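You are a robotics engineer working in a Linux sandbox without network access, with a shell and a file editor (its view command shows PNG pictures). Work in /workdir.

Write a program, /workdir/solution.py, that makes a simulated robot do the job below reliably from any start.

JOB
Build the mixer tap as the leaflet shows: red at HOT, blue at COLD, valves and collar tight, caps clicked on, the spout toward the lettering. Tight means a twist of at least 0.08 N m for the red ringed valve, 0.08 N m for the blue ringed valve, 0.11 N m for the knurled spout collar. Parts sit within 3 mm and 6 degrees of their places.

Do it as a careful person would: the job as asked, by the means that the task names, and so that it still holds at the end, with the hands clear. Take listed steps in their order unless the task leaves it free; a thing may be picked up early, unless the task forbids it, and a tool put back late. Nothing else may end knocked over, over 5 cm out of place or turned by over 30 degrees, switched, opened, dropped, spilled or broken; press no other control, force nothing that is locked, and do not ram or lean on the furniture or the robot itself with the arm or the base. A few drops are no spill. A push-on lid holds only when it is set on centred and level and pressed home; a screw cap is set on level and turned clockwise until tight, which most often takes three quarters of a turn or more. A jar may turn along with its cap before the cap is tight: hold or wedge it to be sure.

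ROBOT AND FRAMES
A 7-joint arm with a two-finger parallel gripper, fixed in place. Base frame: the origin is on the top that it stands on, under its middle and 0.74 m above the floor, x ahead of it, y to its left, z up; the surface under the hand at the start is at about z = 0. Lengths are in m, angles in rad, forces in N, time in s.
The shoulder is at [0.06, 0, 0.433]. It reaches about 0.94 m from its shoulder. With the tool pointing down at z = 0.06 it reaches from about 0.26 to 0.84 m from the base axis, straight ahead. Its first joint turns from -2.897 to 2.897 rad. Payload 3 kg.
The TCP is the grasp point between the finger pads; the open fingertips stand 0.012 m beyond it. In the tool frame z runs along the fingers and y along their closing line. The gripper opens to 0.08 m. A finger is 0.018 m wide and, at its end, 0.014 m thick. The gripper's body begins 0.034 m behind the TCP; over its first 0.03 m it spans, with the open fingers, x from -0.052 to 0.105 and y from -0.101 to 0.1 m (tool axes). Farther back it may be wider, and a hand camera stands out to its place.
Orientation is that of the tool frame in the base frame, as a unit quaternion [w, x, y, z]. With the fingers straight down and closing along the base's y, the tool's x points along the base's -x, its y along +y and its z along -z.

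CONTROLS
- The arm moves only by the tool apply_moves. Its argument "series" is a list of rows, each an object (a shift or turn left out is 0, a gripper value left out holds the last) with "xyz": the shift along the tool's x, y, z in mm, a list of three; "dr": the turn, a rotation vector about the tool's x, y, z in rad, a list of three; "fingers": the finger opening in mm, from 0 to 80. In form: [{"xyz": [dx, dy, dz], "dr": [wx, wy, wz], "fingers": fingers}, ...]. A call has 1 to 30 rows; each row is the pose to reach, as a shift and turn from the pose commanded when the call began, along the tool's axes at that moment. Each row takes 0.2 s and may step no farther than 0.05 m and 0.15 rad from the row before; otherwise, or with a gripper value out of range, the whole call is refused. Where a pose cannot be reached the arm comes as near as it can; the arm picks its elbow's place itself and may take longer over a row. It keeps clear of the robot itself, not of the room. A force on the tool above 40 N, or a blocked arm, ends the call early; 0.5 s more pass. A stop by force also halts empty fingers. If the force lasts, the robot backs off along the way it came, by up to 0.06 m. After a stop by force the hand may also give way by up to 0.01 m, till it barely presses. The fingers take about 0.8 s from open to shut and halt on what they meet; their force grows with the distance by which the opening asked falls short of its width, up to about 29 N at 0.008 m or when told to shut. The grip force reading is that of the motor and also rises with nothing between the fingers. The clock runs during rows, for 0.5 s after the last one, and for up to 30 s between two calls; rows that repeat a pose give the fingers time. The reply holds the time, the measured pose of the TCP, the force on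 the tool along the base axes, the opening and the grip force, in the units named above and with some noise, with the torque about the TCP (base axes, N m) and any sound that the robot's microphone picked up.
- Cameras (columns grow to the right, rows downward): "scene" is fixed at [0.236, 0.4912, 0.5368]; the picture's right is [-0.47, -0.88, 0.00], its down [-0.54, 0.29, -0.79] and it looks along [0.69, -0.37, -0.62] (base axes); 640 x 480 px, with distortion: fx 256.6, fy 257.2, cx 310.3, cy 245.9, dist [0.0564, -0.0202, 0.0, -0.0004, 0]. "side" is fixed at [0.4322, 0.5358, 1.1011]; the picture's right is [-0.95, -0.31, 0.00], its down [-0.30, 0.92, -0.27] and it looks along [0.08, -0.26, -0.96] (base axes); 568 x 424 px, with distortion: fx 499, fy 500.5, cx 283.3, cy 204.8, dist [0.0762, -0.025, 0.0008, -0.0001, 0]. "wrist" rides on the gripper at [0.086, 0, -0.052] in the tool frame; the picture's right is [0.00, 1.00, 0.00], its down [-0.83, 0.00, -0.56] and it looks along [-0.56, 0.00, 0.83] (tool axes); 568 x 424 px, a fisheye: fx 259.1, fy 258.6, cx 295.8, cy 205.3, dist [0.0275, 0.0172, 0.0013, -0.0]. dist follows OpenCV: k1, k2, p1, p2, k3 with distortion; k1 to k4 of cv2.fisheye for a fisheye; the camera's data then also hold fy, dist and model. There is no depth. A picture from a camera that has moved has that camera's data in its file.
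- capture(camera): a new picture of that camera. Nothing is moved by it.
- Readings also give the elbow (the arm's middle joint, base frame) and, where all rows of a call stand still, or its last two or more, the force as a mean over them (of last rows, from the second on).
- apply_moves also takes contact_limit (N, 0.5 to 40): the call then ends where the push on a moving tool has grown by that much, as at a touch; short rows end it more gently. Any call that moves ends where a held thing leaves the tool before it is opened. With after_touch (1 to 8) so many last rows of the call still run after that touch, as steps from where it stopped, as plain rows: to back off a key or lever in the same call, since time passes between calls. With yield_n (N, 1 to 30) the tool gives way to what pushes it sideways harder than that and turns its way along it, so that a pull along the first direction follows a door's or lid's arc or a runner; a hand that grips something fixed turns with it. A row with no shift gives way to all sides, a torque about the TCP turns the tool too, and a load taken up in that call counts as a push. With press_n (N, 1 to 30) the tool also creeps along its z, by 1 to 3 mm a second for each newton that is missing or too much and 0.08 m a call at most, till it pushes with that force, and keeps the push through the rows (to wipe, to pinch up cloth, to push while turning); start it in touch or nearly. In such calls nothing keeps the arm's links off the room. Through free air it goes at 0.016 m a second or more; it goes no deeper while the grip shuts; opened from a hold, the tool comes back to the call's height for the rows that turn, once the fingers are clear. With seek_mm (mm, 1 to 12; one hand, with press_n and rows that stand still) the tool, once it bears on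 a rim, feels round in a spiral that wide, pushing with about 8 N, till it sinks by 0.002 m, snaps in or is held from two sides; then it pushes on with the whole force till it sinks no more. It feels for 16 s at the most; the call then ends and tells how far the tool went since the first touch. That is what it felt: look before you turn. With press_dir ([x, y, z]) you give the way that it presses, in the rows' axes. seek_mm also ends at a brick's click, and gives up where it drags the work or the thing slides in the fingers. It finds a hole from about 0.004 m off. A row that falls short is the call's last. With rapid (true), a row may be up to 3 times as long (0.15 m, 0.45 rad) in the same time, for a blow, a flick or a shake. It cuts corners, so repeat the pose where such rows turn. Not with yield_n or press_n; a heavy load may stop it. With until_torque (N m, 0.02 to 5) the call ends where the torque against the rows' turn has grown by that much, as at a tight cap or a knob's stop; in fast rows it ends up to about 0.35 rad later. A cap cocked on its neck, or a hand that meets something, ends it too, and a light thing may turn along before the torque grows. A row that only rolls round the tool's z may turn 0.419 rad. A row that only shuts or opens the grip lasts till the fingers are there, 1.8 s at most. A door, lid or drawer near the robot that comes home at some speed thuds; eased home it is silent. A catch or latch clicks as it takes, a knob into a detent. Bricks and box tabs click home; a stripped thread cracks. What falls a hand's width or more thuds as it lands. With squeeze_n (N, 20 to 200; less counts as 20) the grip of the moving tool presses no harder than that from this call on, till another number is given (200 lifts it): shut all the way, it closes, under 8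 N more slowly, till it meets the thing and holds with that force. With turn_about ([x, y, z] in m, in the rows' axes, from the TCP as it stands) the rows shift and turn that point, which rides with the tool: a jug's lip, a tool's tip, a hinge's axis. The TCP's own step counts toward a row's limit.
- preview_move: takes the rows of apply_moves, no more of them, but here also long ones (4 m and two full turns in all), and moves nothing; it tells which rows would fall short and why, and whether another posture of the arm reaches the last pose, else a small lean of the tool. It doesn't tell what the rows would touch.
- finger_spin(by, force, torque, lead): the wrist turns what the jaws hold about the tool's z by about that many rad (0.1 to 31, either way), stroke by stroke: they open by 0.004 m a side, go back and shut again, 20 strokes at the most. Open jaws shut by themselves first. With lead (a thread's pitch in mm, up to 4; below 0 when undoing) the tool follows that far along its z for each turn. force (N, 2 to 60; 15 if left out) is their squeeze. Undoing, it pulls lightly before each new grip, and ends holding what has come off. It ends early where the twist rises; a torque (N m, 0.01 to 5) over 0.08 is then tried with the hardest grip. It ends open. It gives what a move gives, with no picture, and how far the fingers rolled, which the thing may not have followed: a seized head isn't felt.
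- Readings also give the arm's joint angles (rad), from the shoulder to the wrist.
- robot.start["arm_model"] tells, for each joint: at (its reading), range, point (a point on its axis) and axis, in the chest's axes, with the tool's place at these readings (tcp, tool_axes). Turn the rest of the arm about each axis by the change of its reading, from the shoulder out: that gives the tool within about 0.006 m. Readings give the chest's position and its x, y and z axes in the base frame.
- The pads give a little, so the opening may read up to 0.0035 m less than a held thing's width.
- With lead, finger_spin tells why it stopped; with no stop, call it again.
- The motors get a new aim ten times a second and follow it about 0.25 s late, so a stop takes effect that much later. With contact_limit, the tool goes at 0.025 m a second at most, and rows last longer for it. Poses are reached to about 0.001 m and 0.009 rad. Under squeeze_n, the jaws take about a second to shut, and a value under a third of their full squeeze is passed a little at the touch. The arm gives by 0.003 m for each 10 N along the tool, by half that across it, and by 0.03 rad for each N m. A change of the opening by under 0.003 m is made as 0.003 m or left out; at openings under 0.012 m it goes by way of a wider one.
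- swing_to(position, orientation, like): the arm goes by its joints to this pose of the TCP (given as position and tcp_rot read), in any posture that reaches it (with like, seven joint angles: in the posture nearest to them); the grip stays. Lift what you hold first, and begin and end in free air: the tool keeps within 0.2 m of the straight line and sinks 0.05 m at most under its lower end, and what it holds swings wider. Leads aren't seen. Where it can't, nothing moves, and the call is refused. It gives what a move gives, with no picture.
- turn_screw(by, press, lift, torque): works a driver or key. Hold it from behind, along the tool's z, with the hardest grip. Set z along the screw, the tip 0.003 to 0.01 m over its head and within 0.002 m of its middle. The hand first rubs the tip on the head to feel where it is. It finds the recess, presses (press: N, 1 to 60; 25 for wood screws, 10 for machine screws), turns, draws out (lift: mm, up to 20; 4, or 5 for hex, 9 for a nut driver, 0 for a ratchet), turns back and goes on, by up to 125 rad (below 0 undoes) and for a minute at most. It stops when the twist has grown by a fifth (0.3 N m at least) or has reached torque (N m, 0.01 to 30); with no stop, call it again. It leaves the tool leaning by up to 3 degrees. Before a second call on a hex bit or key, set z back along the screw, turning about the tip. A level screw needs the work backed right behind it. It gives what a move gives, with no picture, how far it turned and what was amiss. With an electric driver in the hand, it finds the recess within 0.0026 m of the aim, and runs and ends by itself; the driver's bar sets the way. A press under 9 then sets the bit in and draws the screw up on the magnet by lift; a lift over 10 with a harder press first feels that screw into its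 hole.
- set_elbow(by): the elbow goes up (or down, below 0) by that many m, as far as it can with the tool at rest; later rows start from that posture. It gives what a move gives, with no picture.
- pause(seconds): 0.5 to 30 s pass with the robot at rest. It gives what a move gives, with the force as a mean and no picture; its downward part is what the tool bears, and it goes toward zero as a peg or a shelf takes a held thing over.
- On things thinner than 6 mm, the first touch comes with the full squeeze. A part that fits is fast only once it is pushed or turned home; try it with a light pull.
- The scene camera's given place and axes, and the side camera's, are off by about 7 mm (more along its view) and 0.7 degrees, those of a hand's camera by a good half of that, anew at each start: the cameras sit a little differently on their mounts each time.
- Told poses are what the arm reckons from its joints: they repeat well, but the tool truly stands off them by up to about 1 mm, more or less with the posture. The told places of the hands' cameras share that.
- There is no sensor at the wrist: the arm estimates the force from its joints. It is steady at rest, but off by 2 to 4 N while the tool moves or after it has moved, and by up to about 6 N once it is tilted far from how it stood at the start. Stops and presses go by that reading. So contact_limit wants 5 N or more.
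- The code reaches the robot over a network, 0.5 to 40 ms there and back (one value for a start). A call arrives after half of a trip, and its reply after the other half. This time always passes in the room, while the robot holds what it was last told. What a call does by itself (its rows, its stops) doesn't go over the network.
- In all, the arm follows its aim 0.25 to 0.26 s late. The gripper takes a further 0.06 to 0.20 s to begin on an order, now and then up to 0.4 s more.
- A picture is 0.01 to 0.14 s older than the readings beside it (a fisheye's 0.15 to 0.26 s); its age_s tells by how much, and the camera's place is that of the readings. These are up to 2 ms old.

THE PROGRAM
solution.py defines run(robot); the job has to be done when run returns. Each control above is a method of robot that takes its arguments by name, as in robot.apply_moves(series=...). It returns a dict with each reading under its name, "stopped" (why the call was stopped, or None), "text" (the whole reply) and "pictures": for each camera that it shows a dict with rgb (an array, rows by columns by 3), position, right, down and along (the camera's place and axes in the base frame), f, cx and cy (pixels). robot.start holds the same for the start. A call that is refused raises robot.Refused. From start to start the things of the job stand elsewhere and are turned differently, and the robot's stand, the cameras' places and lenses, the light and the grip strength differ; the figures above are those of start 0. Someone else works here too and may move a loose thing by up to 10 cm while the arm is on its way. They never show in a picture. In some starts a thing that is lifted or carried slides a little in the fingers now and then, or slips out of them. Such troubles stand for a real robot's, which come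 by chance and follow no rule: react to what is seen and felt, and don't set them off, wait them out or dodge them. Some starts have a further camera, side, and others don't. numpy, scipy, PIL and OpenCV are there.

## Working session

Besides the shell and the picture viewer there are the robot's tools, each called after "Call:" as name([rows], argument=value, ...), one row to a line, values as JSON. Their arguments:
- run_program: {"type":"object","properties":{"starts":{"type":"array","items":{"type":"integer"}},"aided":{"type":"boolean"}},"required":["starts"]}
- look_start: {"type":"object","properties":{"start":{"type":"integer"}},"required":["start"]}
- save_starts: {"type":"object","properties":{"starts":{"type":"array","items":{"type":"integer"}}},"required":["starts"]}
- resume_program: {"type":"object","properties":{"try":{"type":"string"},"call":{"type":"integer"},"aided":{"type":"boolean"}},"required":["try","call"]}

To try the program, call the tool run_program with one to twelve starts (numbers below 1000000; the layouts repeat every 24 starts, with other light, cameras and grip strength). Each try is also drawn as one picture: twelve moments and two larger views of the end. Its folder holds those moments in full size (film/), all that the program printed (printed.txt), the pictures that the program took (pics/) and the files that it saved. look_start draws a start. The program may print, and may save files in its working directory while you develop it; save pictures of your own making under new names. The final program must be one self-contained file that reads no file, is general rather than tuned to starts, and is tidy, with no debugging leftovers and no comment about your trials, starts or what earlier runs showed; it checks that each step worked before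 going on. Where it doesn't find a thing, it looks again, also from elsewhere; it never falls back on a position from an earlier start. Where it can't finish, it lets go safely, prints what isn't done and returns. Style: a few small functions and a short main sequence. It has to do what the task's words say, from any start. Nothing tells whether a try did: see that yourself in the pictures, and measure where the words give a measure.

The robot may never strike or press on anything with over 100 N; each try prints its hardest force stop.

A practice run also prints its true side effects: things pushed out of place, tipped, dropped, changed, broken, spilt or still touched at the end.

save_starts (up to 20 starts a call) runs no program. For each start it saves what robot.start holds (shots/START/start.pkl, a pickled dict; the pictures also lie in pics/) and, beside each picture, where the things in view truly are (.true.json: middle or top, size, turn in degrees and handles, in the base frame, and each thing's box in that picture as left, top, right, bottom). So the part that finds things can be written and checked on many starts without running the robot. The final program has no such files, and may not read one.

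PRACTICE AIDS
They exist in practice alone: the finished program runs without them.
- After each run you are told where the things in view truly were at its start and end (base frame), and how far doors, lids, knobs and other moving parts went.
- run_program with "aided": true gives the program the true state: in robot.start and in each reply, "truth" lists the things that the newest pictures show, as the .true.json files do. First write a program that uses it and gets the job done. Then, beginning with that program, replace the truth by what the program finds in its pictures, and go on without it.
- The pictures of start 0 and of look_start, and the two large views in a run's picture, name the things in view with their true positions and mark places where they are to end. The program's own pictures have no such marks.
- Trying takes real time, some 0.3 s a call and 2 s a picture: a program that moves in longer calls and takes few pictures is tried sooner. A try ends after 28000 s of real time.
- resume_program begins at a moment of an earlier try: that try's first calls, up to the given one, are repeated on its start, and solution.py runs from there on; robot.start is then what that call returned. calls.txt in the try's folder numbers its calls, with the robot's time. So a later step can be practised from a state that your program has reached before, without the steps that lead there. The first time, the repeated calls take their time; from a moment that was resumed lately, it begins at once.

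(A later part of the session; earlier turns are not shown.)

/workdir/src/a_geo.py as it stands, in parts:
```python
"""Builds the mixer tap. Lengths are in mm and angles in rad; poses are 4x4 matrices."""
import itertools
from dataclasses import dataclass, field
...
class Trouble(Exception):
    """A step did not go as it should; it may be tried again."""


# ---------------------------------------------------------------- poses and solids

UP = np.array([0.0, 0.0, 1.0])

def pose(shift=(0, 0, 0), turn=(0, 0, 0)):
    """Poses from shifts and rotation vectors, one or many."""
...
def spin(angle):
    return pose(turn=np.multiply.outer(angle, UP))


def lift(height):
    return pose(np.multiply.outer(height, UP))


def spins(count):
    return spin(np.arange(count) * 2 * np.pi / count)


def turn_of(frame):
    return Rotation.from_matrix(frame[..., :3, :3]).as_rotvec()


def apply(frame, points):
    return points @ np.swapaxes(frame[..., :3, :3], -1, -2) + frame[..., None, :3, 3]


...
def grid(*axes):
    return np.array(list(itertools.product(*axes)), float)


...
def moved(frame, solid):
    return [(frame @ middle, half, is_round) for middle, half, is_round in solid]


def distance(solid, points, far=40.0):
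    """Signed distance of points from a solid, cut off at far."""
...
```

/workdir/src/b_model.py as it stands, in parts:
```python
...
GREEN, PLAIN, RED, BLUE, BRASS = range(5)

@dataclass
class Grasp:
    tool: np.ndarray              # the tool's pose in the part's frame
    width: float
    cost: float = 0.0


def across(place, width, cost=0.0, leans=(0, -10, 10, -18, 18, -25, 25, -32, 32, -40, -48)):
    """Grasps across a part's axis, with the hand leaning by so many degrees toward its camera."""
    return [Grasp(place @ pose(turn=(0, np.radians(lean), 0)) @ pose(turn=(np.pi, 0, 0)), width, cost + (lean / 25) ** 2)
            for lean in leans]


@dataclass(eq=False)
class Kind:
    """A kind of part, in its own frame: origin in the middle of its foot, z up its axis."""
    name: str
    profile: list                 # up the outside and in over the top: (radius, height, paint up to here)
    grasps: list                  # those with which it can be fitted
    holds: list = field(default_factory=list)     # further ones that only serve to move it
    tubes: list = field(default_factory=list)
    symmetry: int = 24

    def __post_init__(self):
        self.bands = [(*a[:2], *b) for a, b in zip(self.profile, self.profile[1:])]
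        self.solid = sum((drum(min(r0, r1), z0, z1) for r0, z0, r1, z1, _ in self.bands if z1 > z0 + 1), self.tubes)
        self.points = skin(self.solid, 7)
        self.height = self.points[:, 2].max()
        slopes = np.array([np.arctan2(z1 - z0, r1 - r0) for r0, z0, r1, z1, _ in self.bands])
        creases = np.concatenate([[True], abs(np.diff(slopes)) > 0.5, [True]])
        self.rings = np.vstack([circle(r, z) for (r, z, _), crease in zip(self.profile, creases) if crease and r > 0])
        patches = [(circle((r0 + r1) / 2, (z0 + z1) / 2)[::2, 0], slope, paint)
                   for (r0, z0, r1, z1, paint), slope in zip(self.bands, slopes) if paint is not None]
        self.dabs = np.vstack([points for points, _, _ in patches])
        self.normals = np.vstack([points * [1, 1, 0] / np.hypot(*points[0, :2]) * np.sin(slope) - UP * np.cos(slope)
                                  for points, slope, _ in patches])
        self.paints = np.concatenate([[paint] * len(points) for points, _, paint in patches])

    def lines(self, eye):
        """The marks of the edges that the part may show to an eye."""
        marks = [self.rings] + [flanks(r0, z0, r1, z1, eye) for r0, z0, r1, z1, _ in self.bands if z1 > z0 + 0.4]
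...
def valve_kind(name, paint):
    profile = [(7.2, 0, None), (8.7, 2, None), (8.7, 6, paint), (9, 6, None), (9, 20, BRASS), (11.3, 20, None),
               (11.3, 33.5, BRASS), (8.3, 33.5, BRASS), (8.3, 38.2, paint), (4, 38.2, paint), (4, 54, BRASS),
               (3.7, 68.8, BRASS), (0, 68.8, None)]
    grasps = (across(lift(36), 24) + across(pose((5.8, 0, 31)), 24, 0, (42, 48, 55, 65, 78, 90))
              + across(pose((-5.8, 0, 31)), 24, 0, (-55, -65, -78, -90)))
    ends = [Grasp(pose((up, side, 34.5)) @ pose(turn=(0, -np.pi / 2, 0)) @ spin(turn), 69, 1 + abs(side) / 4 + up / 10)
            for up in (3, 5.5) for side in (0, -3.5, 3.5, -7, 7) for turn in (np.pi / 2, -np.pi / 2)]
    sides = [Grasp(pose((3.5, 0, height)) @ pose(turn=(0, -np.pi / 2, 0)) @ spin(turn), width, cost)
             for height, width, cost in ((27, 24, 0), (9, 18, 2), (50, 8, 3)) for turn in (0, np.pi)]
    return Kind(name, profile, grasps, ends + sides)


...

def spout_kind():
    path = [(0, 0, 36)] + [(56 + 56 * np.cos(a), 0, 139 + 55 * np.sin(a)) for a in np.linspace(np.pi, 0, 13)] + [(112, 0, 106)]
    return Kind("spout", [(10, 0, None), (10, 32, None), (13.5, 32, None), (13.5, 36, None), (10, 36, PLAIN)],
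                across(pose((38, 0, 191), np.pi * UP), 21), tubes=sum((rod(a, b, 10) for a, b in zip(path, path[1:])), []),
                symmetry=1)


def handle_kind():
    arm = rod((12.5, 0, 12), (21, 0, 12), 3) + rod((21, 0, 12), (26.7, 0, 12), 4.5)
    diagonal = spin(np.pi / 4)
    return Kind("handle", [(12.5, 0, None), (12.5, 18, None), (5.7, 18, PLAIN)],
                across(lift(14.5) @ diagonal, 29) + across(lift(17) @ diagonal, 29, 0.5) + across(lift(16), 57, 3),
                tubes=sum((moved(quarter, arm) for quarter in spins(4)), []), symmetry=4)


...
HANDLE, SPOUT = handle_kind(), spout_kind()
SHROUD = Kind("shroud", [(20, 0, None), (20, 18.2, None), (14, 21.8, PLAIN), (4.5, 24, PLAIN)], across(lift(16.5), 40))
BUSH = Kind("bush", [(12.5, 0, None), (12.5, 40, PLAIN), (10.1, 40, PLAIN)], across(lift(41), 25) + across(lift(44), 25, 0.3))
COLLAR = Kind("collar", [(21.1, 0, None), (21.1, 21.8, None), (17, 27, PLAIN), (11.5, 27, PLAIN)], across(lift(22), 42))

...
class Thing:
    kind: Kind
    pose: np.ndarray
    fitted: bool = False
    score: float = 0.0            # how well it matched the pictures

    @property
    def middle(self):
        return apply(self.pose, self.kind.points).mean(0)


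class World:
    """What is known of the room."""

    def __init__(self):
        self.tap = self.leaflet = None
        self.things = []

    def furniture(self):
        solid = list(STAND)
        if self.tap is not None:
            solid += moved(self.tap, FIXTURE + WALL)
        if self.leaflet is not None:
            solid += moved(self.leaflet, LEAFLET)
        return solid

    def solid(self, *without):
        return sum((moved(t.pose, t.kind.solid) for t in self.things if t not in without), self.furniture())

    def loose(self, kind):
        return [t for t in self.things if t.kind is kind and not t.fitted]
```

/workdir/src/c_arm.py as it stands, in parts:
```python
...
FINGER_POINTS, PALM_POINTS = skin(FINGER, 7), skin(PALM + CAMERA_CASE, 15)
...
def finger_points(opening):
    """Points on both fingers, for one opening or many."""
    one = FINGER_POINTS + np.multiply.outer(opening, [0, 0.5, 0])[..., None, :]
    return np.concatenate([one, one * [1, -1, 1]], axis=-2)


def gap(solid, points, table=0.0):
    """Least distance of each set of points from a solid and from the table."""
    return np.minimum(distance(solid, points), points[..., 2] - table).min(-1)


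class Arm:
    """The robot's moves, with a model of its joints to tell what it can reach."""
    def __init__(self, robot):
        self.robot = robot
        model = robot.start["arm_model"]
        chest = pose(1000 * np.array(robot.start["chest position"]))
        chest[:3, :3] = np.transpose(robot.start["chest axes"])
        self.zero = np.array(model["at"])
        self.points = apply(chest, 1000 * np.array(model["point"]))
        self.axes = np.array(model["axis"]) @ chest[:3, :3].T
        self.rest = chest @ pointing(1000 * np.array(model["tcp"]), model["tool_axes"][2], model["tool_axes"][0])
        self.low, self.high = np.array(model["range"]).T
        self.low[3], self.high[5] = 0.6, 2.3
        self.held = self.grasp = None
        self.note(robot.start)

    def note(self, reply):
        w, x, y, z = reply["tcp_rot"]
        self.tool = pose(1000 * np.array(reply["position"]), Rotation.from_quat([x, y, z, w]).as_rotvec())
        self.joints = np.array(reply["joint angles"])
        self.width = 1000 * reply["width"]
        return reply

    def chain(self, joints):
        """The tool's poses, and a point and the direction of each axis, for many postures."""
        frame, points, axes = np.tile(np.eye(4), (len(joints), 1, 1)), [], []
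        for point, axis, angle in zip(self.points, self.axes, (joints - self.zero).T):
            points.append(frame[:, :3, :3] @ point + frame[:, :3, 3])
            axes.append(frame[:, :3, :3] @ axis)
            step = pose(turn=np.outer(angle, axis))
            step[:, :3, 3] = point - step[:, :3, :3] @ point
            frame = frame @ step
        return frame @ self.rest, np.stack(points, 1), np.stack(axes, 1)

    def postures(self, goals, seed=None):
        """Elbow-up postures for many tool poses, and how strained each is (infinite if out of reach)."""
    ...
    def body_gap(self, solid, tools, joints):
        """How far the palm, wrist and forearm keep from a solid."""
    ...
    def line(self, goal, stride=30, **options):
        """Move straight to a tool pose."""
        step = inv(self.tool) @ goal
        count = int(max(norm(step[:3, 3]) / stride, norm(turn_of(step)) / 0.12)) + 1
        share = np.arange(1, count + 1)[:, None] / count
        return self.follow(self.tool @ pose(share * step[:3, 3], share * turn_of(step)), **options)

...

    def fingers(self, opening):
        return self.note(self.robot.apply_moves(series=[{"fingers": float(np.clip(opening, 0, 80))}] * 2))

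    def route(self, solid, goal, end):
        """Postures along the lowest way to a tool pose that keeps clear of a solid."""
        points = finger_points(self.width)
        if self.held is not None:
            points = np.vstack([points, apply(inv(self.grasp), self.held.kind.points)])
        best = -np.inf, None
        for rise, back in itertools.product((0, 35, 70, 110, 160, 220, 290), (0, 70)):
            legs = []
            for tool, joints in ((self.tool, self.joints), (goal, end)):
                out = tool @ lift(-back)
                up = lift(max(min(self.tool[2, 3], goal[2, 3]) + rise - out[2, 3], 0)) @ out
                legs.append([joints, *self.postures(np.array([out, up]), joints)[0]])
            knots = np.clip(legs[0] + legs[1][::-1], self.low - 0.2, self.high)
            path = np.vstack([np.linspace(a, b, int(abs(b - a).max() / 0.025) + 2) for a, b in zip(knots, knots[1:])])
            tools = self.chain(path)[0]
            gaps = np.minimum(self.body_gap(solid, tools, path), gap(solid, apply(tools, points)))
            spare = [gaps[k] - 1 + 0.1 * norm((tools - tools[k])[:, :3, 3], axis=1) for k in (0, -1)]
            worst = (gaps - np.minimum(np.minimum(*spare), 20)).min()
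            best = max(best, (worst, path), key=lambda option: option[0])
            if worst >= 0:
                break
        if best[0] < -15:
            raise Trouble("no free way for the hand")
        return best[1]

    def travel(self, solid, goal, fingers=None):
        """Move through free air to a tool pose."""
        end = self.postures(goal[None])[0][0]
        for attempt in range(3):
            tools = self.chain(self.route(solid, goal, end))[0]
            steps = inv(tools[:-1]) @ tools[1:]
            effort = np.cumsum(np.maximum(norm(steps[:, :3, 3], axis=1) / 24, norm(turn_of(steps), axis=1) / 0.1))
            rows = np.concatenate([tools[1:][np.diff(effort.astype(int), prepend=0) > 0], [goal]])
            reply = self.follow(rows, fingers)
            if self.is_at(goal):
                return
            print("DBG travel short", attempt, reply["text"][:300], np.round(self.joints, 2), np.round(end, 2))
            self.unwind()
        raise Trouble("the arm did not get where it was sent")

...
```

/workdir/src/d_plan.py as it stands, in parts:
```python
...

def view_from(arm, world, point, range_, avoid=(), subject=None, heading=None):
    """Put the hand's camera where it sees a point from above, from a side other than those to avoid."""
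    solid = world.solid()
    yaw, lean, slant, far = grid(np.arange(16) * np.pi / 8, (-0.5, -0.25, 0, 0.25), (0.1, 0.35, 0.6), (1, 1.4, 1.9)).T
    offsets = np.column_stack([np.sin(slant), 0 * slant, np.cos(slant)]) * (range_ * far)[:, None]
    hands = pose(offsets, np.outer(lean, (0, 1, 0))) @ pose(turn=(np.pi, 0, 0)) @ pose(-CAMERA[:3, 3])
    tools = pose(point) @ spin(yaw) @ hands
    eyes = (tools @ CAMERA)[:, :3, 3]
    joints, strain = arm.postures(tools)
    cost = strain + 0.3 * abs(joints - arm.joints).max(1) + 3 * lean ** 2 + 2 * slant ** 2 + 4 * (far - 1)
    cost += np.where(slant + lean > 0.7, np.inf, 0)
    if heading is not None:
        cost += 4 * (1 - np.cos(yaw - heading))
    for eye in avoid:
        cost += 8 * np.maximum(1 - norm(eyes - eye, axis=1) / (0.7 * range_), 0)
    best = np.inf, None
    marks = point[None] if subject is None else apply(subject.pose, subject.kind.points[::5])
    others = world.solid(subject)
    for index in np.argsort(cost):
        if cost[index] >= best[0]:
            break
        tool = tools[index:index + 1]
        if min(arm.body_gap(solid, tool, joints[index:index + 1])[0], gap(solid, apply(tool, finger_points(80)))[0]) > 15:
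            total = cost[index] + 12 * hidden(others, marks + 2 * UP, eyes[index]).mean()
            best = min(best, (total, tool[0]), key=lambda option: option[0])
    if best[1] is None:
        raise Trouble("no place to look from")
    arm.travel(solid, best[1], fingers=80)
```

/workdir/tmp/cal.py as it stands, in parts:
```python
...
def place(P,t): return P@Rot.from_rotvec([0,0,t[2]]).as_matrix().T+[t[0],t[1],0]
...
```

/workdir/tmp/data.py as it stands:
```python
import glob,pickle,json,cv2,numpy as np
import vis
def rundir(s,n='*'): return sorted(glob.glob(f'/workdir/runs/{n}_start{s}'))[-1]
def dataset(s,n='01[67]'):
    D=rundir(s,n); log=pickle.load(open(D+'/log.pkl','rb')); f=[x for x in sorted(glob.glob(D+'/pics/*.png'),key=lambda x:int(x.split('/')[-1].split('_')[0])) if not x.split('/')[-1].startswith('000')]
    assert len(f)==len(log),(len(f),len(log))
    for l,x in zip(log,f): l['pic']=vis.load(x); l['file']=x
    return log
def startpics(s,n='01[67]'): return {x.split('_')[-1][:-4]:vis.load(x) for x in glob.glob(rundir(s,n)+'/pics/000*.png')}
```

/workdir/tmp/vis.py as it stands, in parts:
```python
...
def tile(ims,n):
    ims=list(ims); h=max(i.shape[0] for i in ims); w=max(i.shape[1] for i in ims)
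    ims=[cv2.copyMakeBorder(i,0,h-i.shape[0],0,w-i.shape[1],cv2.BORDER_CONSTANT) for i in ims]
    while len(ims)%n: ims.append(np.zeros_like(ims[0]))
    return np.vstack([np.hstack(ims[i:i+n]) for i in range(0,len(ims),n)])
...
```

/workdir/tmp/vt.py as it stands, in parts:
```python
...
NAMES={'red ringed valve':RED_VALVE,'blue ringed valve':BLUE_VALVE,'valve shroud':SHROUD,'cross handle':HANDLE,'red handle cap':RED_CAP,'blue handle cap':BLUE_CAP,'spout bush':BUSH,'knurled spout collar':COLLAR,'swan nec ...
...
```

View /workdir/tmp/a.png

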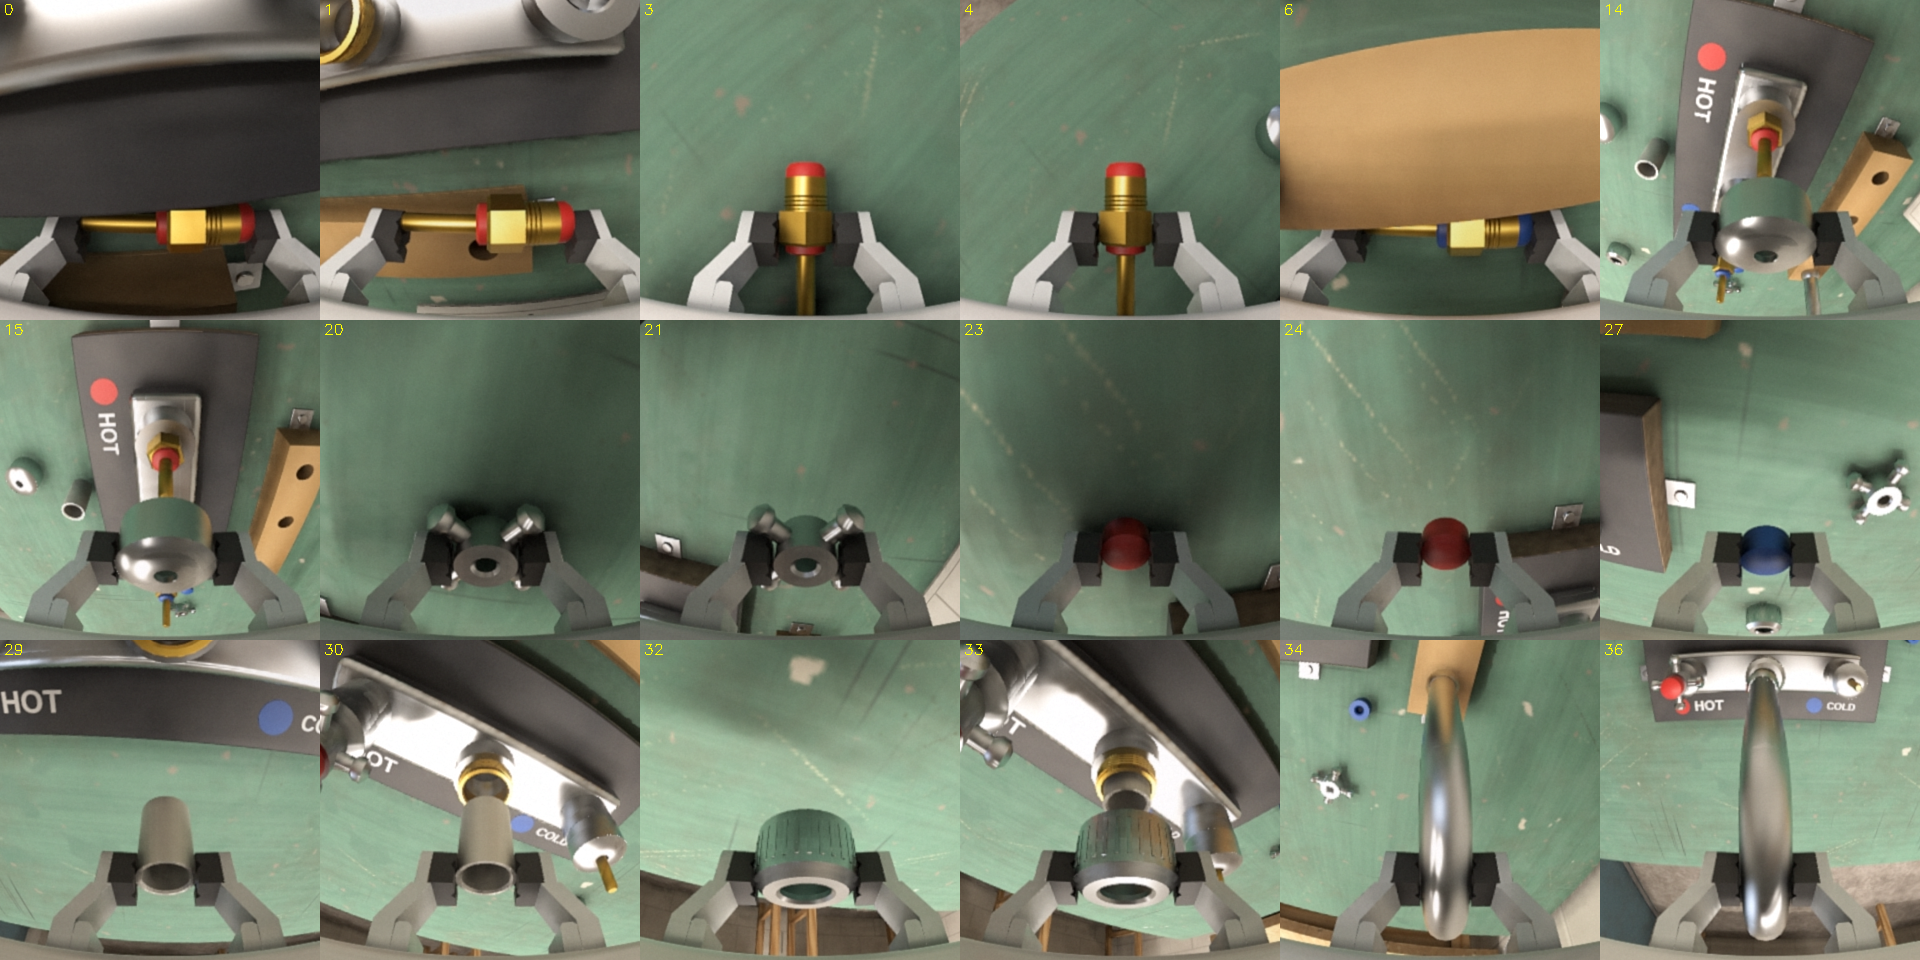

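```bash
cd /workdir && cp -r src src_v1 && python3 - <<'EOF'
p='src/b_model.py'; s=open(p).read()
a=s.index("@dataclass\nclass Grasp"); b=s.index("@dataclass(eq=False)\nclass Kind")
s=s[:a]+'''@dataclass(eq=False)
class Grasp:
    tool: np.ndarray              # the tool's pose in the part's frame
    width: float
    cost: float = 0.0


def leaning(degrees):
    """The hand pointing down a part's axis, but leaning by so much toward its camera."""
    return pose(turn=(0, np.radians(degrees), 0)) @ pose(turn=(np.pi, 0, 0))


def from_above(tips, width, cost=0.0, frame=np.eye(4)):
    """Grasps across an upright part, with the fingertips at a height over its foot."""
    return [Grasp(frame @ lift(tips + 12 * np.cos(np.radians(lean)) + 9 * abs(np.sin(np.radians(lean)))) @ leaning(lean),
                  width, cost + (lean / 25) ** 2) for lean in (0, -10, 10, -18, 18, -25, 25, -32, 32, -40, -48)]


'''+s[b:]
a=s.index("    grasps = (across(lift(36), 24)"); b=s.index("def spout_kind")
s=s[:a]+'''    slanting = [Grasp(pose((5.8 * np.sign(lean), 0, 31)) @ leaning(lean), 24, (lean / 60) ** 2)
                for lean in (42, 48, 55, 65, 78, 90, -55, -65, -78, -90)]
    ends = [Grasp(pose((up, side, 34.5)) @ leaning(90) @ spin(turn + skew), 69, 1 + abs(side) / 4 + up / 10 + 10 * abs(skew))
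            for up in (3, 5.5) for side in (0, -3.5, 3.5, -7, 7) for turn in (np.pi / 2, -np.pi / 2) for skew in (0, -0.15, 0.15)]
    sides = [Grasp(pose((3.5 + abs(lean) / 15, 0, height)) @ leaning(90 + lean) @ spin(turn + skew), width,
                   cost + (lean / 30) ** 2 + 8 * abs(skew))
             for height, width, cost in ((27, 24, 0), (10, 18, 1.5), (3, 18, 3), (50, 8, 2.5), (60, 8, 3))
             for lean in (0, -20, 20, -38, 38) for turn in (0, np.pi) for skew in (0, -0.2, 0.2)]
    return Kind(name, profile, from_above(24, 24) + slanting, ends + sides)


def cap_kind(name, paint):
    return Kind(name, [(10.5, 0, None), (10.5, 11.5, paint), (6, 13.5, paint), (0, 14, paint)],
                from_above(1.8, 21) + from_above(4.5, 21, 0.5))


'''+s[b:]
s=s.replace("across(pose((38, 0, 191), np.pi * UP), 21)","from_above(179, 21, frame=pose((38, 0, 0), np.pi * UP))")
s=s.replace("across(lift(14.5) @ diagonal, 29) + across(lift(17) @ diagonal, 29, 0.5) + across(lift(16), 57, 3)","from_above(2.5, 29, 0, diagonal) + from_above(5, 29, 0.5, diagonal) + from_above(4, 53.5, 2)")
s=s.replace("across(lift(16.5), 40))","from_above(4.5, 40))").replace("across(lift(41), 25) + across(lift(44), 25, 0.3))","from_above(29, 25))").replace("across(lift(22), 42))","from_above(10, 42))")
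s=s.replace('''        return sum((moved(t.pose, t.kind.solid) for t in self.things if t not in without), self.furniture())''','''        return sum((thing.solid for thing in self.things if thing not in without), self.furniture())''')
s=s.replace('''    @property
    def middle(self):
        return apply(self.pose, self.kind.points).mean(0)
''','''    @property
    def solid(self):
        return moved(self.pose, self.kind.solid)

    @property
    def points(self):
        return apply(self.pose, self.kind.points)

    @property
    def middle(self):
        return self.points.mean(0)
''')
open(p,'w').write(s)

p='src/d_plan.py'; s=open(p).read()
a=s.index("@dataclass\nclass Reach"); b=s.index("def view_from")
s=s[:a]+'''@dataclass
class Reach:
    """A way for the hand to get at a part or at its place."""
    cost: float = np.inf
    grasp: Grasp = None
    tool: np.ndarray = None
    hover: np.ndarray = None
    opening: float = 0.0


def best_reach(arm, solid, thing, grasps, rise=55.0, straight=False, turns=None, then=lambda grasp: 0.0):
    """The best way to get at a thing among all else that is solid, with one of some grasps.

    The hand comes from straight above or, unless straight is set, along its fingers.
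    What a grasp will cost later on is told by then(grasp).
    """
    parts = thing.pose @ spins(turns or thing.kind.symmetry)
    tools = np.array([parts @ grasp.tool for grasp in grasps]).reshape(-1, 4, 4)
    owners = np.repeat(grasps, len(parts))
    kept = np.flatnonzero(apply(tools, PALM_POINTS[::3])[..., 2].min(1) > 2)
    shut = apply(tools[kept], finger_points(np.array([grasp.width for grasp in owners[kept]])))
    kept = kept[(shut[..., 2].min(1) > 0.8) & (distance(solid, shut, 1).min(1) > -0.5)]
    best = Reach()
    if not len(kept):
        return best
    joints, costs = arm.postures(tools[kept])
    costs += 0.12 * abs(joints - arm.joints).max(1) + [grasp.cost for grasp in owners[kept]]
    then = functools.lru_cache(None)(then)
    for index in np.argsort(costs):
        tool, grasp = tools[kept[index]], owners[kept[index]]
        for way in [UP] if straight or tool[2, 2] < -0.99 else [UP, -tool[:3, 2]]:
            if costs[index] >= best.cost:
                return best
            path = pose(np.outer([0, 0.1, 0.25, 0.45, 0.7, 1], rise * way))
            body = arm.body_gap(solid + thing.solid, path @ tool, np.tile(joints[index], (6, 1))).min()
            load = distance(solid, apply(path, thing.points), 1).min(1)
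            if body < 0.5 or load.min() < min(load[0], 0) - 2.5:
                continue
            openings = np.minimum(grasp.width + np.array([16, 9, 5]), 80)
            fingers = distance(solid, apply((path @ tool)[:, None], finger_points(openings)), 7).min((0, 2))
            tight = np.where(fingers > 0.3, [0, 0.7, 1.5] + 4 * np.maximum(1 - fingers / 6, 0) ** 2, np.inf)
            cost = costs[index] + tight.min() + 4 * max(1 - body / 12, 0) ** 2
            if cost < best.cost and cost + then(grasp) < best.cost:
                best = Reach(cost + then(grasp), grasp, tool, path[-1] @ tool, openings[tight.argmin()])
    return best


'''+s[b:]
open(p,'w').write(s)
p='src/a_geo.py'; s=open(p).read(); s=s.replace("import itertools","import functools\nimport itertools"); open(p,'w').write(s)
EOF
cd tmp && cat > pt.py <<'EOF'
from vt import *
LAY=pickle.load(open('/workdir/tmp/layouts.pkl','rb')); KIND={k.name:k for k in NAMES.values()}
def setup(s,valves=None):
    arm=Arm(types.SimpleNamespace(start=pickle.load(open(f'/workdir/shots/{s}/start.pkl','rb'))))
    w=World(); w.tap,w.leaflet,T=LAY[s]
    if w.leaflet is None: w.leaflet=w.tap@pose((-71,244,0))
    w.things=[Thing(KIND[n],p) for n,p in T if valves is None or 'valve' not in n]
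    if valves is not None: w.things+=[Thing(KIND[n],w.tap@inv(LAY[valves][0])@p) for n,p in LAY[valves][2] if 'valve' in n]
    for t in w.things:
        if t.kind in VALVES and abs(t.pose[2,2])<.1: t.pose[2,3]=10.5
    return arm,w
def desc(r):
    return 'inf' if not r.grasp else f"{r.cost:.1f}(w{r.grasp.width:.0f} o{r.opening:.0f} t{np.degrees(np.arccos(-r.tool[2,2])):.0f})"
if __name__=='__main__':
  for s in map(int,sys.argv[1:]):
    arm,w=setup(s); out=[]; t0=time.time(); V=[w.loose(k)[0] for k in VALVES]
    for t in V:
        out.append(f"{t.kind.name[0]}: {desc(best_reach(arm,w.solid(t),t,t.kind.grasps))} {desc(best_reach(arm,w.solid(t),t,t.kind.holds))} alone {desc(best_reach(arm,w.solid(*V),t,t.kind.holds))}")
    for t in w.things:
        if t not in V:
            r=best_reach(arm,w.solid(t,*V),t,t.kind.grasps)
            if r.cost>4: out.append(f"{t.kind.name} {desc(r)}")
    print(s,round(time.time()-t0),' | '.join(out))
EOF
python3 pt.py $(seq 0 11) > p1.txt & python3 pt.py $(seq 12 23) > p2.txt; wait; cat p1.txt p2.txt
```

```text
0 2 r: inf 3.2(w69 o80 t0) alone 3.2(w69 o80 t0) | b: inf 3.3(w69 o80 t0) alone 3.3(w69 o80 t0)
1 1 r: inf 12.4(w69 o74 t15) alone 10.0(w69 o80 t15) | b: inf inf alone inf
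2 2 r: inf inf alone inf | b: inf 7.0(w69 o80 t0) alone 7.0(w69 o80 t0)
3 1 r: inf 7.8(w8 o13 t20) alone 7.8(w8 o13 t20) | b: inf 2.6(w69 o80 t15) alone 2.6(w69 o80 t15)
4 2 r: inf 3.2(w69 o80 t0) alone 3.2(w69 o80 t0) | b: inf inf alone inf
5 1 r: inf 1.4(w69 o80 t0) alone 1.4(w69 o80 t0) | b: inf 3.1(w69 o80 t15) alone 3.1(w69 o80 t15)
6 1 r: inf inf alone inf | b: inf inf alone inf
7 6 r: 2.5(w24 o40 t32) 4.4(w8 o24 t52) alone 4.4(w8 o24 t52) | b: inf 3.1(w69 o80 t0) alone 3.1(w69 o80 t0) | red cap 9.5(w21 o26 t32)
8 3 r: inf 10.2(w69 o74 t15) alone 3.2(w69 o80 t0) | b: inf inf alone inf | handle 5.1(w54 o70 t25)
9 3 r: inf 5.6(w69 o80 t0) alone 5.6(w69 o80 t0) | b: inf 5.5(w69 o80 t15) alone 5.5(w69 o80 t15)
10 6 r: inf inf alone inf | b: 2.5(w24 o40 t32) 4.5(w8 o24 t52) alone 4.5(w8 o24 t52) | collar inf
11 2 r: inf 4.7(w69 o80 t0) alone 4.2(w69 o80 t0) | b: inf inf alone 5.6(w69 o80 t0) | handle 4.1(w29 o45 t40)
12 8 r: inf inf alone inf | b: 2.2(w24 o40 t0) 5.0(w8 o24 t52) alone 5.0(w8 o24 t52) | red cap inf
13 3 r: 4.4(w24 o29 t12) 2.6(w8 o24 t0) alone 2.6(w8 o24 t0) | b: inf 10.3(w69 o74 t15) alone 8.4(w69 o80 t15)
14 2 r: inf 3.9(w69 o80 t0) alone 3.9(w69 o80 t0) | b: inf 2.7(w69 o80 t15) alone 2.7(w69 o80 t15)
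15 6 r: inf 2.6(w69 o80 t0) alone 2.6(w69 o80 t0) | b: 2.5(w24 o40 t32) 4.3(w8 o24 t52) alone 4.3(w8 o24 t52) | red cap 5.3(w21 o37 t32)
16 2 r: inf 4.1(w69 o80 t0) alone 4.1(w69 o80 t0) | b: inf 2.0(w69 o80 t0) alone 2.0(w69 o80 t0)
17 5 r: 2.5(w24 o40 t32) 4.5(w8 o24 t52) alone 4.5(w8 o24 t52) | b: 4.8(w24 o40 tnan) 1.5(w24 o40 tnan) alone 1.5(w24 o40 tnan)
18 2 r: inf inf alone 2.5(w69 o80 t0) | b: inf 3.8(w8 o24 t15) alone 3.8(w8 o24 t15)
19 2 r: inf 2.6(w69 o80 t0) alone 2.6(w69 o80 t0) | b: inf inf alone inf
20 1 r: inf 4.8(w69 o80 t0) alone 2.9(w69 o80 t0) | b: inf inf alone 4.7(w69 o80 t15)
21 2 r: inf 1.4(w69 o80 t0) alone 1.4(w69 o80 t0) | b: inf 1.7(w69 o80 t0) alone 1.7(w69 o80 t0) | shroud 5.0(w40 o56 t25)
22 5 r: inf 4.9(w69 o80 tnan) alone 4.9(w69 o80 tnan) | b: inf 6.7(w69 o80 t15) alone 6.7(w69 o80 t15)
23 3 r: inf 3.9(w69 o80 t15) alone 3.9(w69 o80 t15) | b: inf 1.7(w69 o80 t0) alone 1.7(w69 o80 t0) | blue cap 4.9(w21 o37 t18)/workdir/tmp/pt.py:13: RuntimeWarning: invalid value encountered in arccos
  return 'inf' if not r.grasp else f"{r.cost:.1f}(w{r.grasp.width:.0f} o{r.opening:.0f} t{np.degrees(np.arccos(-r.tool[2,2])):.0f})"
```

```bash
cd /workdir && cat runs/020_start11/calls.txt | tr '\n' ';' | cut -c1-600; cat src/a_geo.py src/b_model.py src/c_arm.py > solution.py && cat >> solution.py <<'EOF'
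def run(robot):
    arm=Arm(robot)
    def rep(tag,o):
        T=robot.capture(camera='wrist')['truth']
        print(tag,np.round(arm.tool[:3,3],1),o.get('mean force',o['contact_force']),(o['stopped'] or '')[:50],[(t['centre'],t['yaw'],t['tilt'],t['foot_top_z']) for t in T if 'red ring' in t['name']])
    rep('start',arm.note(robot.pause(seconds=.5)))
    p0=arm.tool
    for k in range(1,9):
        o=arm.line(pose((0,3*k,-1))@p0,stride=1); o=arm.note(robot.pause(seconds=.5)) if not o['stopped'] else o; rep(k,o)
        if o['stopped']: break
EOF
```

```text
1 8.6 s apply_moves;2 9.7 s pause;3 9.7 s capture;4 10.8 s pause;5 10.8 s capture;6 11.8 s pause;7 11.9 s capture;8 12.9 s pause;9 13.0 s capture;10 14.6 s apply_moves;11 15.5 s apply_moves;12 17.0 s apply_moves;13 18.1 s apply_moves;14 19.0 s apply_moves;15 20.0 s pause;16 20.1 s capture;17 21.1 s pause;18 22.3 s apply_moves;19 23.3 s apply_moves;20 24.7 s apply_moves;21 25.7 s apply_moves;22 26.6 s apply_moves;23 27.7 s pause;24 27.7 s capture;25 28.8 s pause;26 29.8 s pause;27 29.8 s capture;28 30.8 s apply_moves;29 31.8 s apply_moves;30 33.3 s apply_moves;31 35.4 s apply_moves;32 36.4 s ap
```

Call:
resume_program(try="020_start11", call=12, aided=true)

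```text
start 11: the program ran to its end; ended at 37 s after 26 calls; force stops 0; side effects: hot valve is still touched; picture: runs/021_start11/film.png
truly, at the start (base frame, m): valve shroud middle [0.16, 0.534, 0.012], turned 166.0 degrees; cross handle middle [0.343, 0.631, 0.009], turned 57.0 degrees; valve shroud middle [0.163, 0.376, 0.012], turned -138.0 degrees; cross handle middle [0.186, 0.102, 0.009], turned 134.0 degrees; spout bush middle [0.276, 0.749, 0.02], turned 54.0 degrees; swan neck spout middle [0.455, 0.084, 0.106], turned 0.0 degrees; red ringed valve middle [0.507, 0.331, 0.011], turned -150.0 degrees; red handle cap middle [0.303, 0.531, 0.007], turned 13.0 degrees; blue ringed valve middle [0.501, 0.292, 0.011], turned -159.0 degrees; blue handle cap middle [0.3, 0.069, 0.007], turned -29.0 degrees; knurled spout collar middle [0.245, -0.033, 0.014], turned 137.0 degrees
truly, at the end (base frame, m): valve shroud middle [0.16, 0.534, 0.012], turned 166.0 degrees; cross handle middle [0.343, 0.631, 0.009], turned 57.0 degrees; valve shroud middle [0.163, 0.376, 0.012], turned -138.0 degrees; cross handle middle [0.186, 0.102, 0.009], turned 134.0 degrees; spout bush middle [0.276, 0.749, 0.02], turned 54.0 degrees; swan neck spout middle [0.455, 0.084, 0.106], turned 0.0 degrees; red ringed valve middle [0.508, 0.353, 0.01], turned -150.0 degrees; red handle cap middle [0.303, 0.531, 0.007], turned 13.0 degrees; blue ringed valve middle [0.501, 0.292, 0.011], turned -159.0 degrees; blue handle cap middle [0.3, 0.069, 0.007], turned -29.0 degrees; knurled spout collar middle [0.245, -0.033, 0.014], turned 137.0 degrees; leaflet middle [0.66, 0.441, 0.133], turned -86.0 degrees
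start [510.7 324.5  33.2] [2.4, 0.74, -0.24]  [([0.507, 0.331, 0.01], -150.0, 90, [0.0, 0.021])]
1 [511.  327.5  33.2] [2.82, -1.23, 1.92]  [([0.507, 0.333, 0.01], -150.0, 90, [0.0, 0.021])]
2 [510.9 330.   33.3] [3.16, -2.11, 3.25]  [([0.508, 0.335, 0.01], -150.0, 90, [0.0, 0.021])]
3 [511.5 333.9  33.2] [1.09, -2.39, 6.17]  [([0.508, 0.339, 0.01], -151.0, 90, [0.0, 0.021])]
4 [511.2 335.9  33.3] [2.16, -3.64, 7.72]  [([0.508, 0.341, 0.01], -150.0, 90, [0.0, 0.021])]
5 [510.5 340.   33.2] [1.91, -4.77, 10.83]  [([0.507, 0.345, 0.01], -150.0, 90, [0.0, 0.021])]
6 [510.9 341.2  33.3] [2.17, -5.64, 12.67]  [([0.507, 0.346, 0.01], -151.0, 90, [0.0, 0.021])]
7 [510.7 348.3  33.3] [0.45, -1.93, 14.37]  [([0.508, 0.353, 0.01], -150.0, 90, [0.0, 0.021])]
8 [510.7 348.4  33.2] [-0.67, -3.42, 16.71]  [([0.508, 0.353, 0.01], -150.0, 90, [0.0, 0.021])]
```

```bash
cd /workdir
python3 - <<'EOF'
p='/workdir/src/c_arm.py'; s=open(p).read()
a=s.index("    def note(self, reply):"); b=s.index("    def chain(")
s=s[:a]+'''    def note(self, reply):
        """Take in a reply's readings, and notice when a held thing is gone."""
        w, x, y, z = reply["tcp_rot"]
        self.tool = pose(1000 * np.array(reply["position"]), Rotation.from_quat([x, y, z, w]).as_rotvec())
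        self.joints = np.array(reply["joint angles"])
        self.width = 1000 * reply["width"]
        if self.held and (self.width < self.held_width - 6 or "left the tool" in (reply["stopped"] or "")):
            lost, self.held = self.held, None
            raise Slipped(f"the {lost.kind.name} slipped out of the fingers")
        return reply

    @property
    def load(self):
        """The pose of the held thing."""
        return self.tool @ inv(self.grasp)

'''+s[b:]
s=s.replace("        self.held = self.grasp = None\n","        self.held = self.grasp = self.held_width = None\n")
a=s.index("    def route(self"); b=s.index("    def travel(")
s=s[:a]+'''    def clearance(self, solid, knots):
        """The postures along a way, how far it keeps off a solid, and by how much that is more than is wanted."""
        points = finger_points(self.width)
        if self.held:
            points = np.vstack([points, apply(inv(self.grasp), self.held.kind.points)])
        knots = np.clip(knots, self.low - 0.2, self.high)
        path = np.vstack([np.linspace(a, b, int(abs(b - a).max() / 0.02) + 2) for a, b in zip(knots, knots[1:])])
        tools = self.chain(path)[0]
        gaps = np.minimum(self.body_gap(solid, tools, path), gap(solid, apply(tools, points)))
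        wanted = [gaps[k] - 1.5 + 0.1 * norm((tools - tools[k])[:, :3, 3], axis=1) for k in (0, -1)]
        return path, gaps, (gaps - np.minimum(np.minimum(*wanted), 20)).min()

    def way_up(self, solid, tool, joints, height):
        """Postures that lead from a tool pose up to a height: straight, backward or by a step aside."""
        options = []
        for shift in [np.zeros(3), -70 * tool[:3, 2], *apply(spins(8), np.array([[60.0, 0, 0]]))[:, 0]]:
            out = pose(shift) @ tool
            knots = [joints, *self.postures(np.array([out, lift(max(height - out[2, 3], 0)) @ out]), joints)[0]]
            options.append((self.clearance(solid, knots)[2], knots))
            if options[-1][0] >= 0:
                break
        return max(options, key=lambda option: option[0])[1]

    def route(self, solid, goal):
        """Tool poses along the lowest way to a goal that keeps clear of a solid."""
        end, options = self.postures(goal[None])[0][0], []
        for rise in (0, 35, 70, 110, 160, 220, 290):
            height = min(self.tool[2, 3], goal[2, 3]) + rise
            knots = self.way_up(solid, self.tool, self.joints, height) + self.way_up(solid, goal, end, height)[::-1]
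            path, gaps, spare = self.clearance(solid, knots)
            if gaps.min() > min(gaps[0], gaps[-1], 5) - 2:
                options.append((spare, path))
                if spare >= 0:
                    break
        if not options:
            raise Trouble("there is no free way for the hand")
        return self.chain(max(options, key=lambda option: option[0])[1])[0]

'''+s[b:]
s=s.replace('''        end = self.postures(goal[None])[0][0]
        for attempt in range(3):
            tools = self.chain(self.route(solid, goal, end))[0]
''','''        for attempt in range(3):
            tools = self.route(solid, goal)
''').replace(', np.round(self.joints, 2), np.round(end, 2))',', np.round(self.joints, 2))')
s=s.replace('''    def fingers(self, opening):''','''    def wait(self, seconds=0.5):
        return self.note(self.robot.pause(seconds=seconds))

    def fingers(self, opening):''')
open(p,'w').write(s)

p='/workdir/src/a_geo.py'; s=open(p).read()
s=s.replace('''    """A step did not go as it should; it may be tried again."""
''','''    """A step did not go as it should; it may be tried again."""


class Slipped(Trouble):
    """The held thing is gone from the fingers."""
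''')
open(p,'w').write(s)

p='/workdir/src/d_plan.py'; s=open(p).read()
s=s.replace('''def view_from''','''def best_slide(arm, solid, thing, then):
    """The best way to slide a thing out of a corner under the shut fingertips: a reach, and the slide itself.

    What it will cost to grip the thing afterward is told by then(thing).
    """
    top = apply(thing.pose, 27 * UP[None])[0] + 10.5 * UP if thing.lies else thing.pose[:3, 3] + thing.kind.height * UP
    heading, length, twist = grid(np.arange(16) * np.pi / 8, (12, 25, 45, 70, 100), (0, -0.35, 0.35) if thing.lies else (0,)).T
    shifts = np.column_stack([np.cos(heading), np.sin(heading), 0 * heading]) * length[:, None]
    shares = np.linspace(0, 1, 9)[:, None, None]
    paths = pose(top + shares * shifts, shares * np.outer(twist, UP)) @ pose(-top)
    gaps = distance(solid, apply(paths, thing.points), 3).min(-1)
    around = apply(paths[-1], np.vstack([thing.points[::9], top + np.outer([40, 70, 100], UP).repeat(8, axis=0)]))
    room = np.sqrt(np.maximum(distance(solid, around, 110), 0)).mean(1) - length / 150 - abs(twist)
    tips = [Grasp(pose((9 * np.sign(lean), 0, 0)) @ leaning(lean) @ pose((0, 0, -12)), 0, (lean / 20) ** 2)
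            for lean in (0, -15, 15, -30, 30)]
    options = []
    for index in sorted(np.flatnonzero(gaps.min(0) > min(gaps[0, 0], 1) - 1), key=lambda index: -room[index])[:30]:
        swept = sum((moved(inv(step), solid) for step in paths[::2, index]), [])
        reach = best_reach(arm, swept, Thing(SPOT, pose(top)), tips, 40, True)
        if reach.grasp and np.isfinite(arm.postures((paths[-1, index] @ reach.tool)[None])[1][0]):
            reach.cost += min(then(Thing(thing.kind, paths[-1, index] @ thing.pose)), 25) + 0.1 * len(options)
            options.append((reach, paths[-1, index]))
            if reach.cost < 5 + len(options) / 3:
                break
    return min(options, key=lambda option: option[0].cost, default=(Reach(), None))


def view_from''')
s=s.replace("np.array([16, 9, 5]), 80)","np.array([16, 9, 5]) * bool(grasp.width), 80)")
open(p,'w').write(s)

p='/workdir/src/b_model.py'; s=open(p).read()
s=s.replace('''

@dataclass(eq=False)
class Thing''','''SPOT = Kind("spot", [(1, -3, None), (1, -1, PLAIN)], [])


@dataclass(eq=False)
class Thing''')
s=s.replace('''    @property
    def solid(self):
        return moved''','''    @property
    def lies(self):
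        return abs(self.pose[2, 2]) < 0.97

    @property
    def solid(self):
        return moved''')
open(p,'w').write(s)
EOF
cd tmp && cat > pt2.py <<'EOF'
from pt import *
def solve(s,v):
    arm,w=setup(s,v); log=[]; V=[w.loose(k)[0] for k in VALVES]; t0=time.time(); worst=0
    for t in V:
        for n in range(5):
            if t not in w.things: break
            cost=lambda x,*o: best_reach(arm,w.solid(t,*o),x,x.kind.holds if x.lies else x.kind.grasps).cost
            c=cost(t); opts=[(c,'take')]
            if c>6:
                o=V[1]
                if o is not t and o in w.things: opts.append((1+max(cost(t,o),best_reach(arm,w.solid(o),o,o.kind.holds if o.lies else o.kind.grasps).cost),'other'))
                if abs(t.pose[2,2])<.1:
                    r,m=best_slide(arm,w.solid(t),t,cost); opts.append((r.cost+1,'slide'))
            c,what=min(opts)
            if not np.isfinite(c): log.append('STUCK'); worst=99; w.things.remove(t); break
            log.append(f'{t.kind.name[0]}:{what} {c:.1f}')
            if what=='take': w.things.remove(t); worst=max(worst,c)
            elif what=='other': w.things.remove(o)
            else: a=t.middle; t.pose=m@t.pose; log[-1]+=f"{np.round(w.tap[:3,:3].T@(t.middle-a))[:2]}{turn_of(m)[2]:.1f}t{np.degrees(np.arccos(min(-r.tool[2,2],1))):.0f}"
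        else: log.append('LOOP'); worst=99
    return worst,log,time.time()-t0
if __name__=='__main__':
  for a in sys.argv[1:]:
    s,v=map(int,(a+','+a).split(',')[:2]); worst,log,dt=solve(s,v); print(a,round(dt),*log,flush=True)
EOF
python3 pt2.py 1 2 3 4 6 8 10 > p1.txt & python3 pt2.py 11 12 13 18 19 20 22 > p2.txt; wait; cat p1.txt p2.txt
```

```text
1 30 r:slide 7.3[-25.  -0.]0.0t0 r:take 4.8 b:slide 8.8[-12.  -0.]-0.3t0 b:take 4.3
2 513 r:slide 32.0[-12.  -0.]0.0t30 r:slide 32.1[12.  0.]0.0t30 r:slide 32.0[-12.  -0.]0.0t30 r:slide 32.1[12.  0.]0.0t30 r:slide 32.0[-12.  -0.]0.0t30 LOOP b:take 7.0
3 2 r:slide 1.4[-92.  38.]0.0t0 r:take 0.2 b:take 2.6
4 9 r:take 3.2 b:slide 6.7[-42.  17.]0.0t0 b:take 5.4
6 6 r:slide 1.6[-92.  38.]0.0t0 r:take 0.2 b:slide 4.5[11. -5.]0.3t0 b:take 2.8
8 6 r:slide 4.0[-100.    0.]0.0t0 r:take 2.8 b:slide 5.0[-11.  -5.]-0.3t0 b:take 3.2
10 13 r:slide 6.0[-9.  8.]0.3t0 r:take 2.0 b:take 2.5
11 0 r:take 4.7 b:take 5.6
12 52 r:slide 28.4[-12.   0.]0.0t0 r:slide 27.4[-12.   0.]0.0t0 r:slide 27.1[-12.   0.]0.0t0 r:slide 27.1[12.  0.]0.0t0 r:slide 27.1[-12.   0.]0.0t0 LOOP b:take 2.1
13 56 r:take 2.6 b:take 8.4
18 4 r:other 4.8 r:take 2.5
19 2 r:take 2.6 b:slide 4.0[38. 92.]0.0t15 b:take 0.6
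20 0 r:take 4.8 b:take 4.7
22 12 r:take 4.9 b:slide 6.0[-8.  8.]0.0t0 b:take 3.3
```

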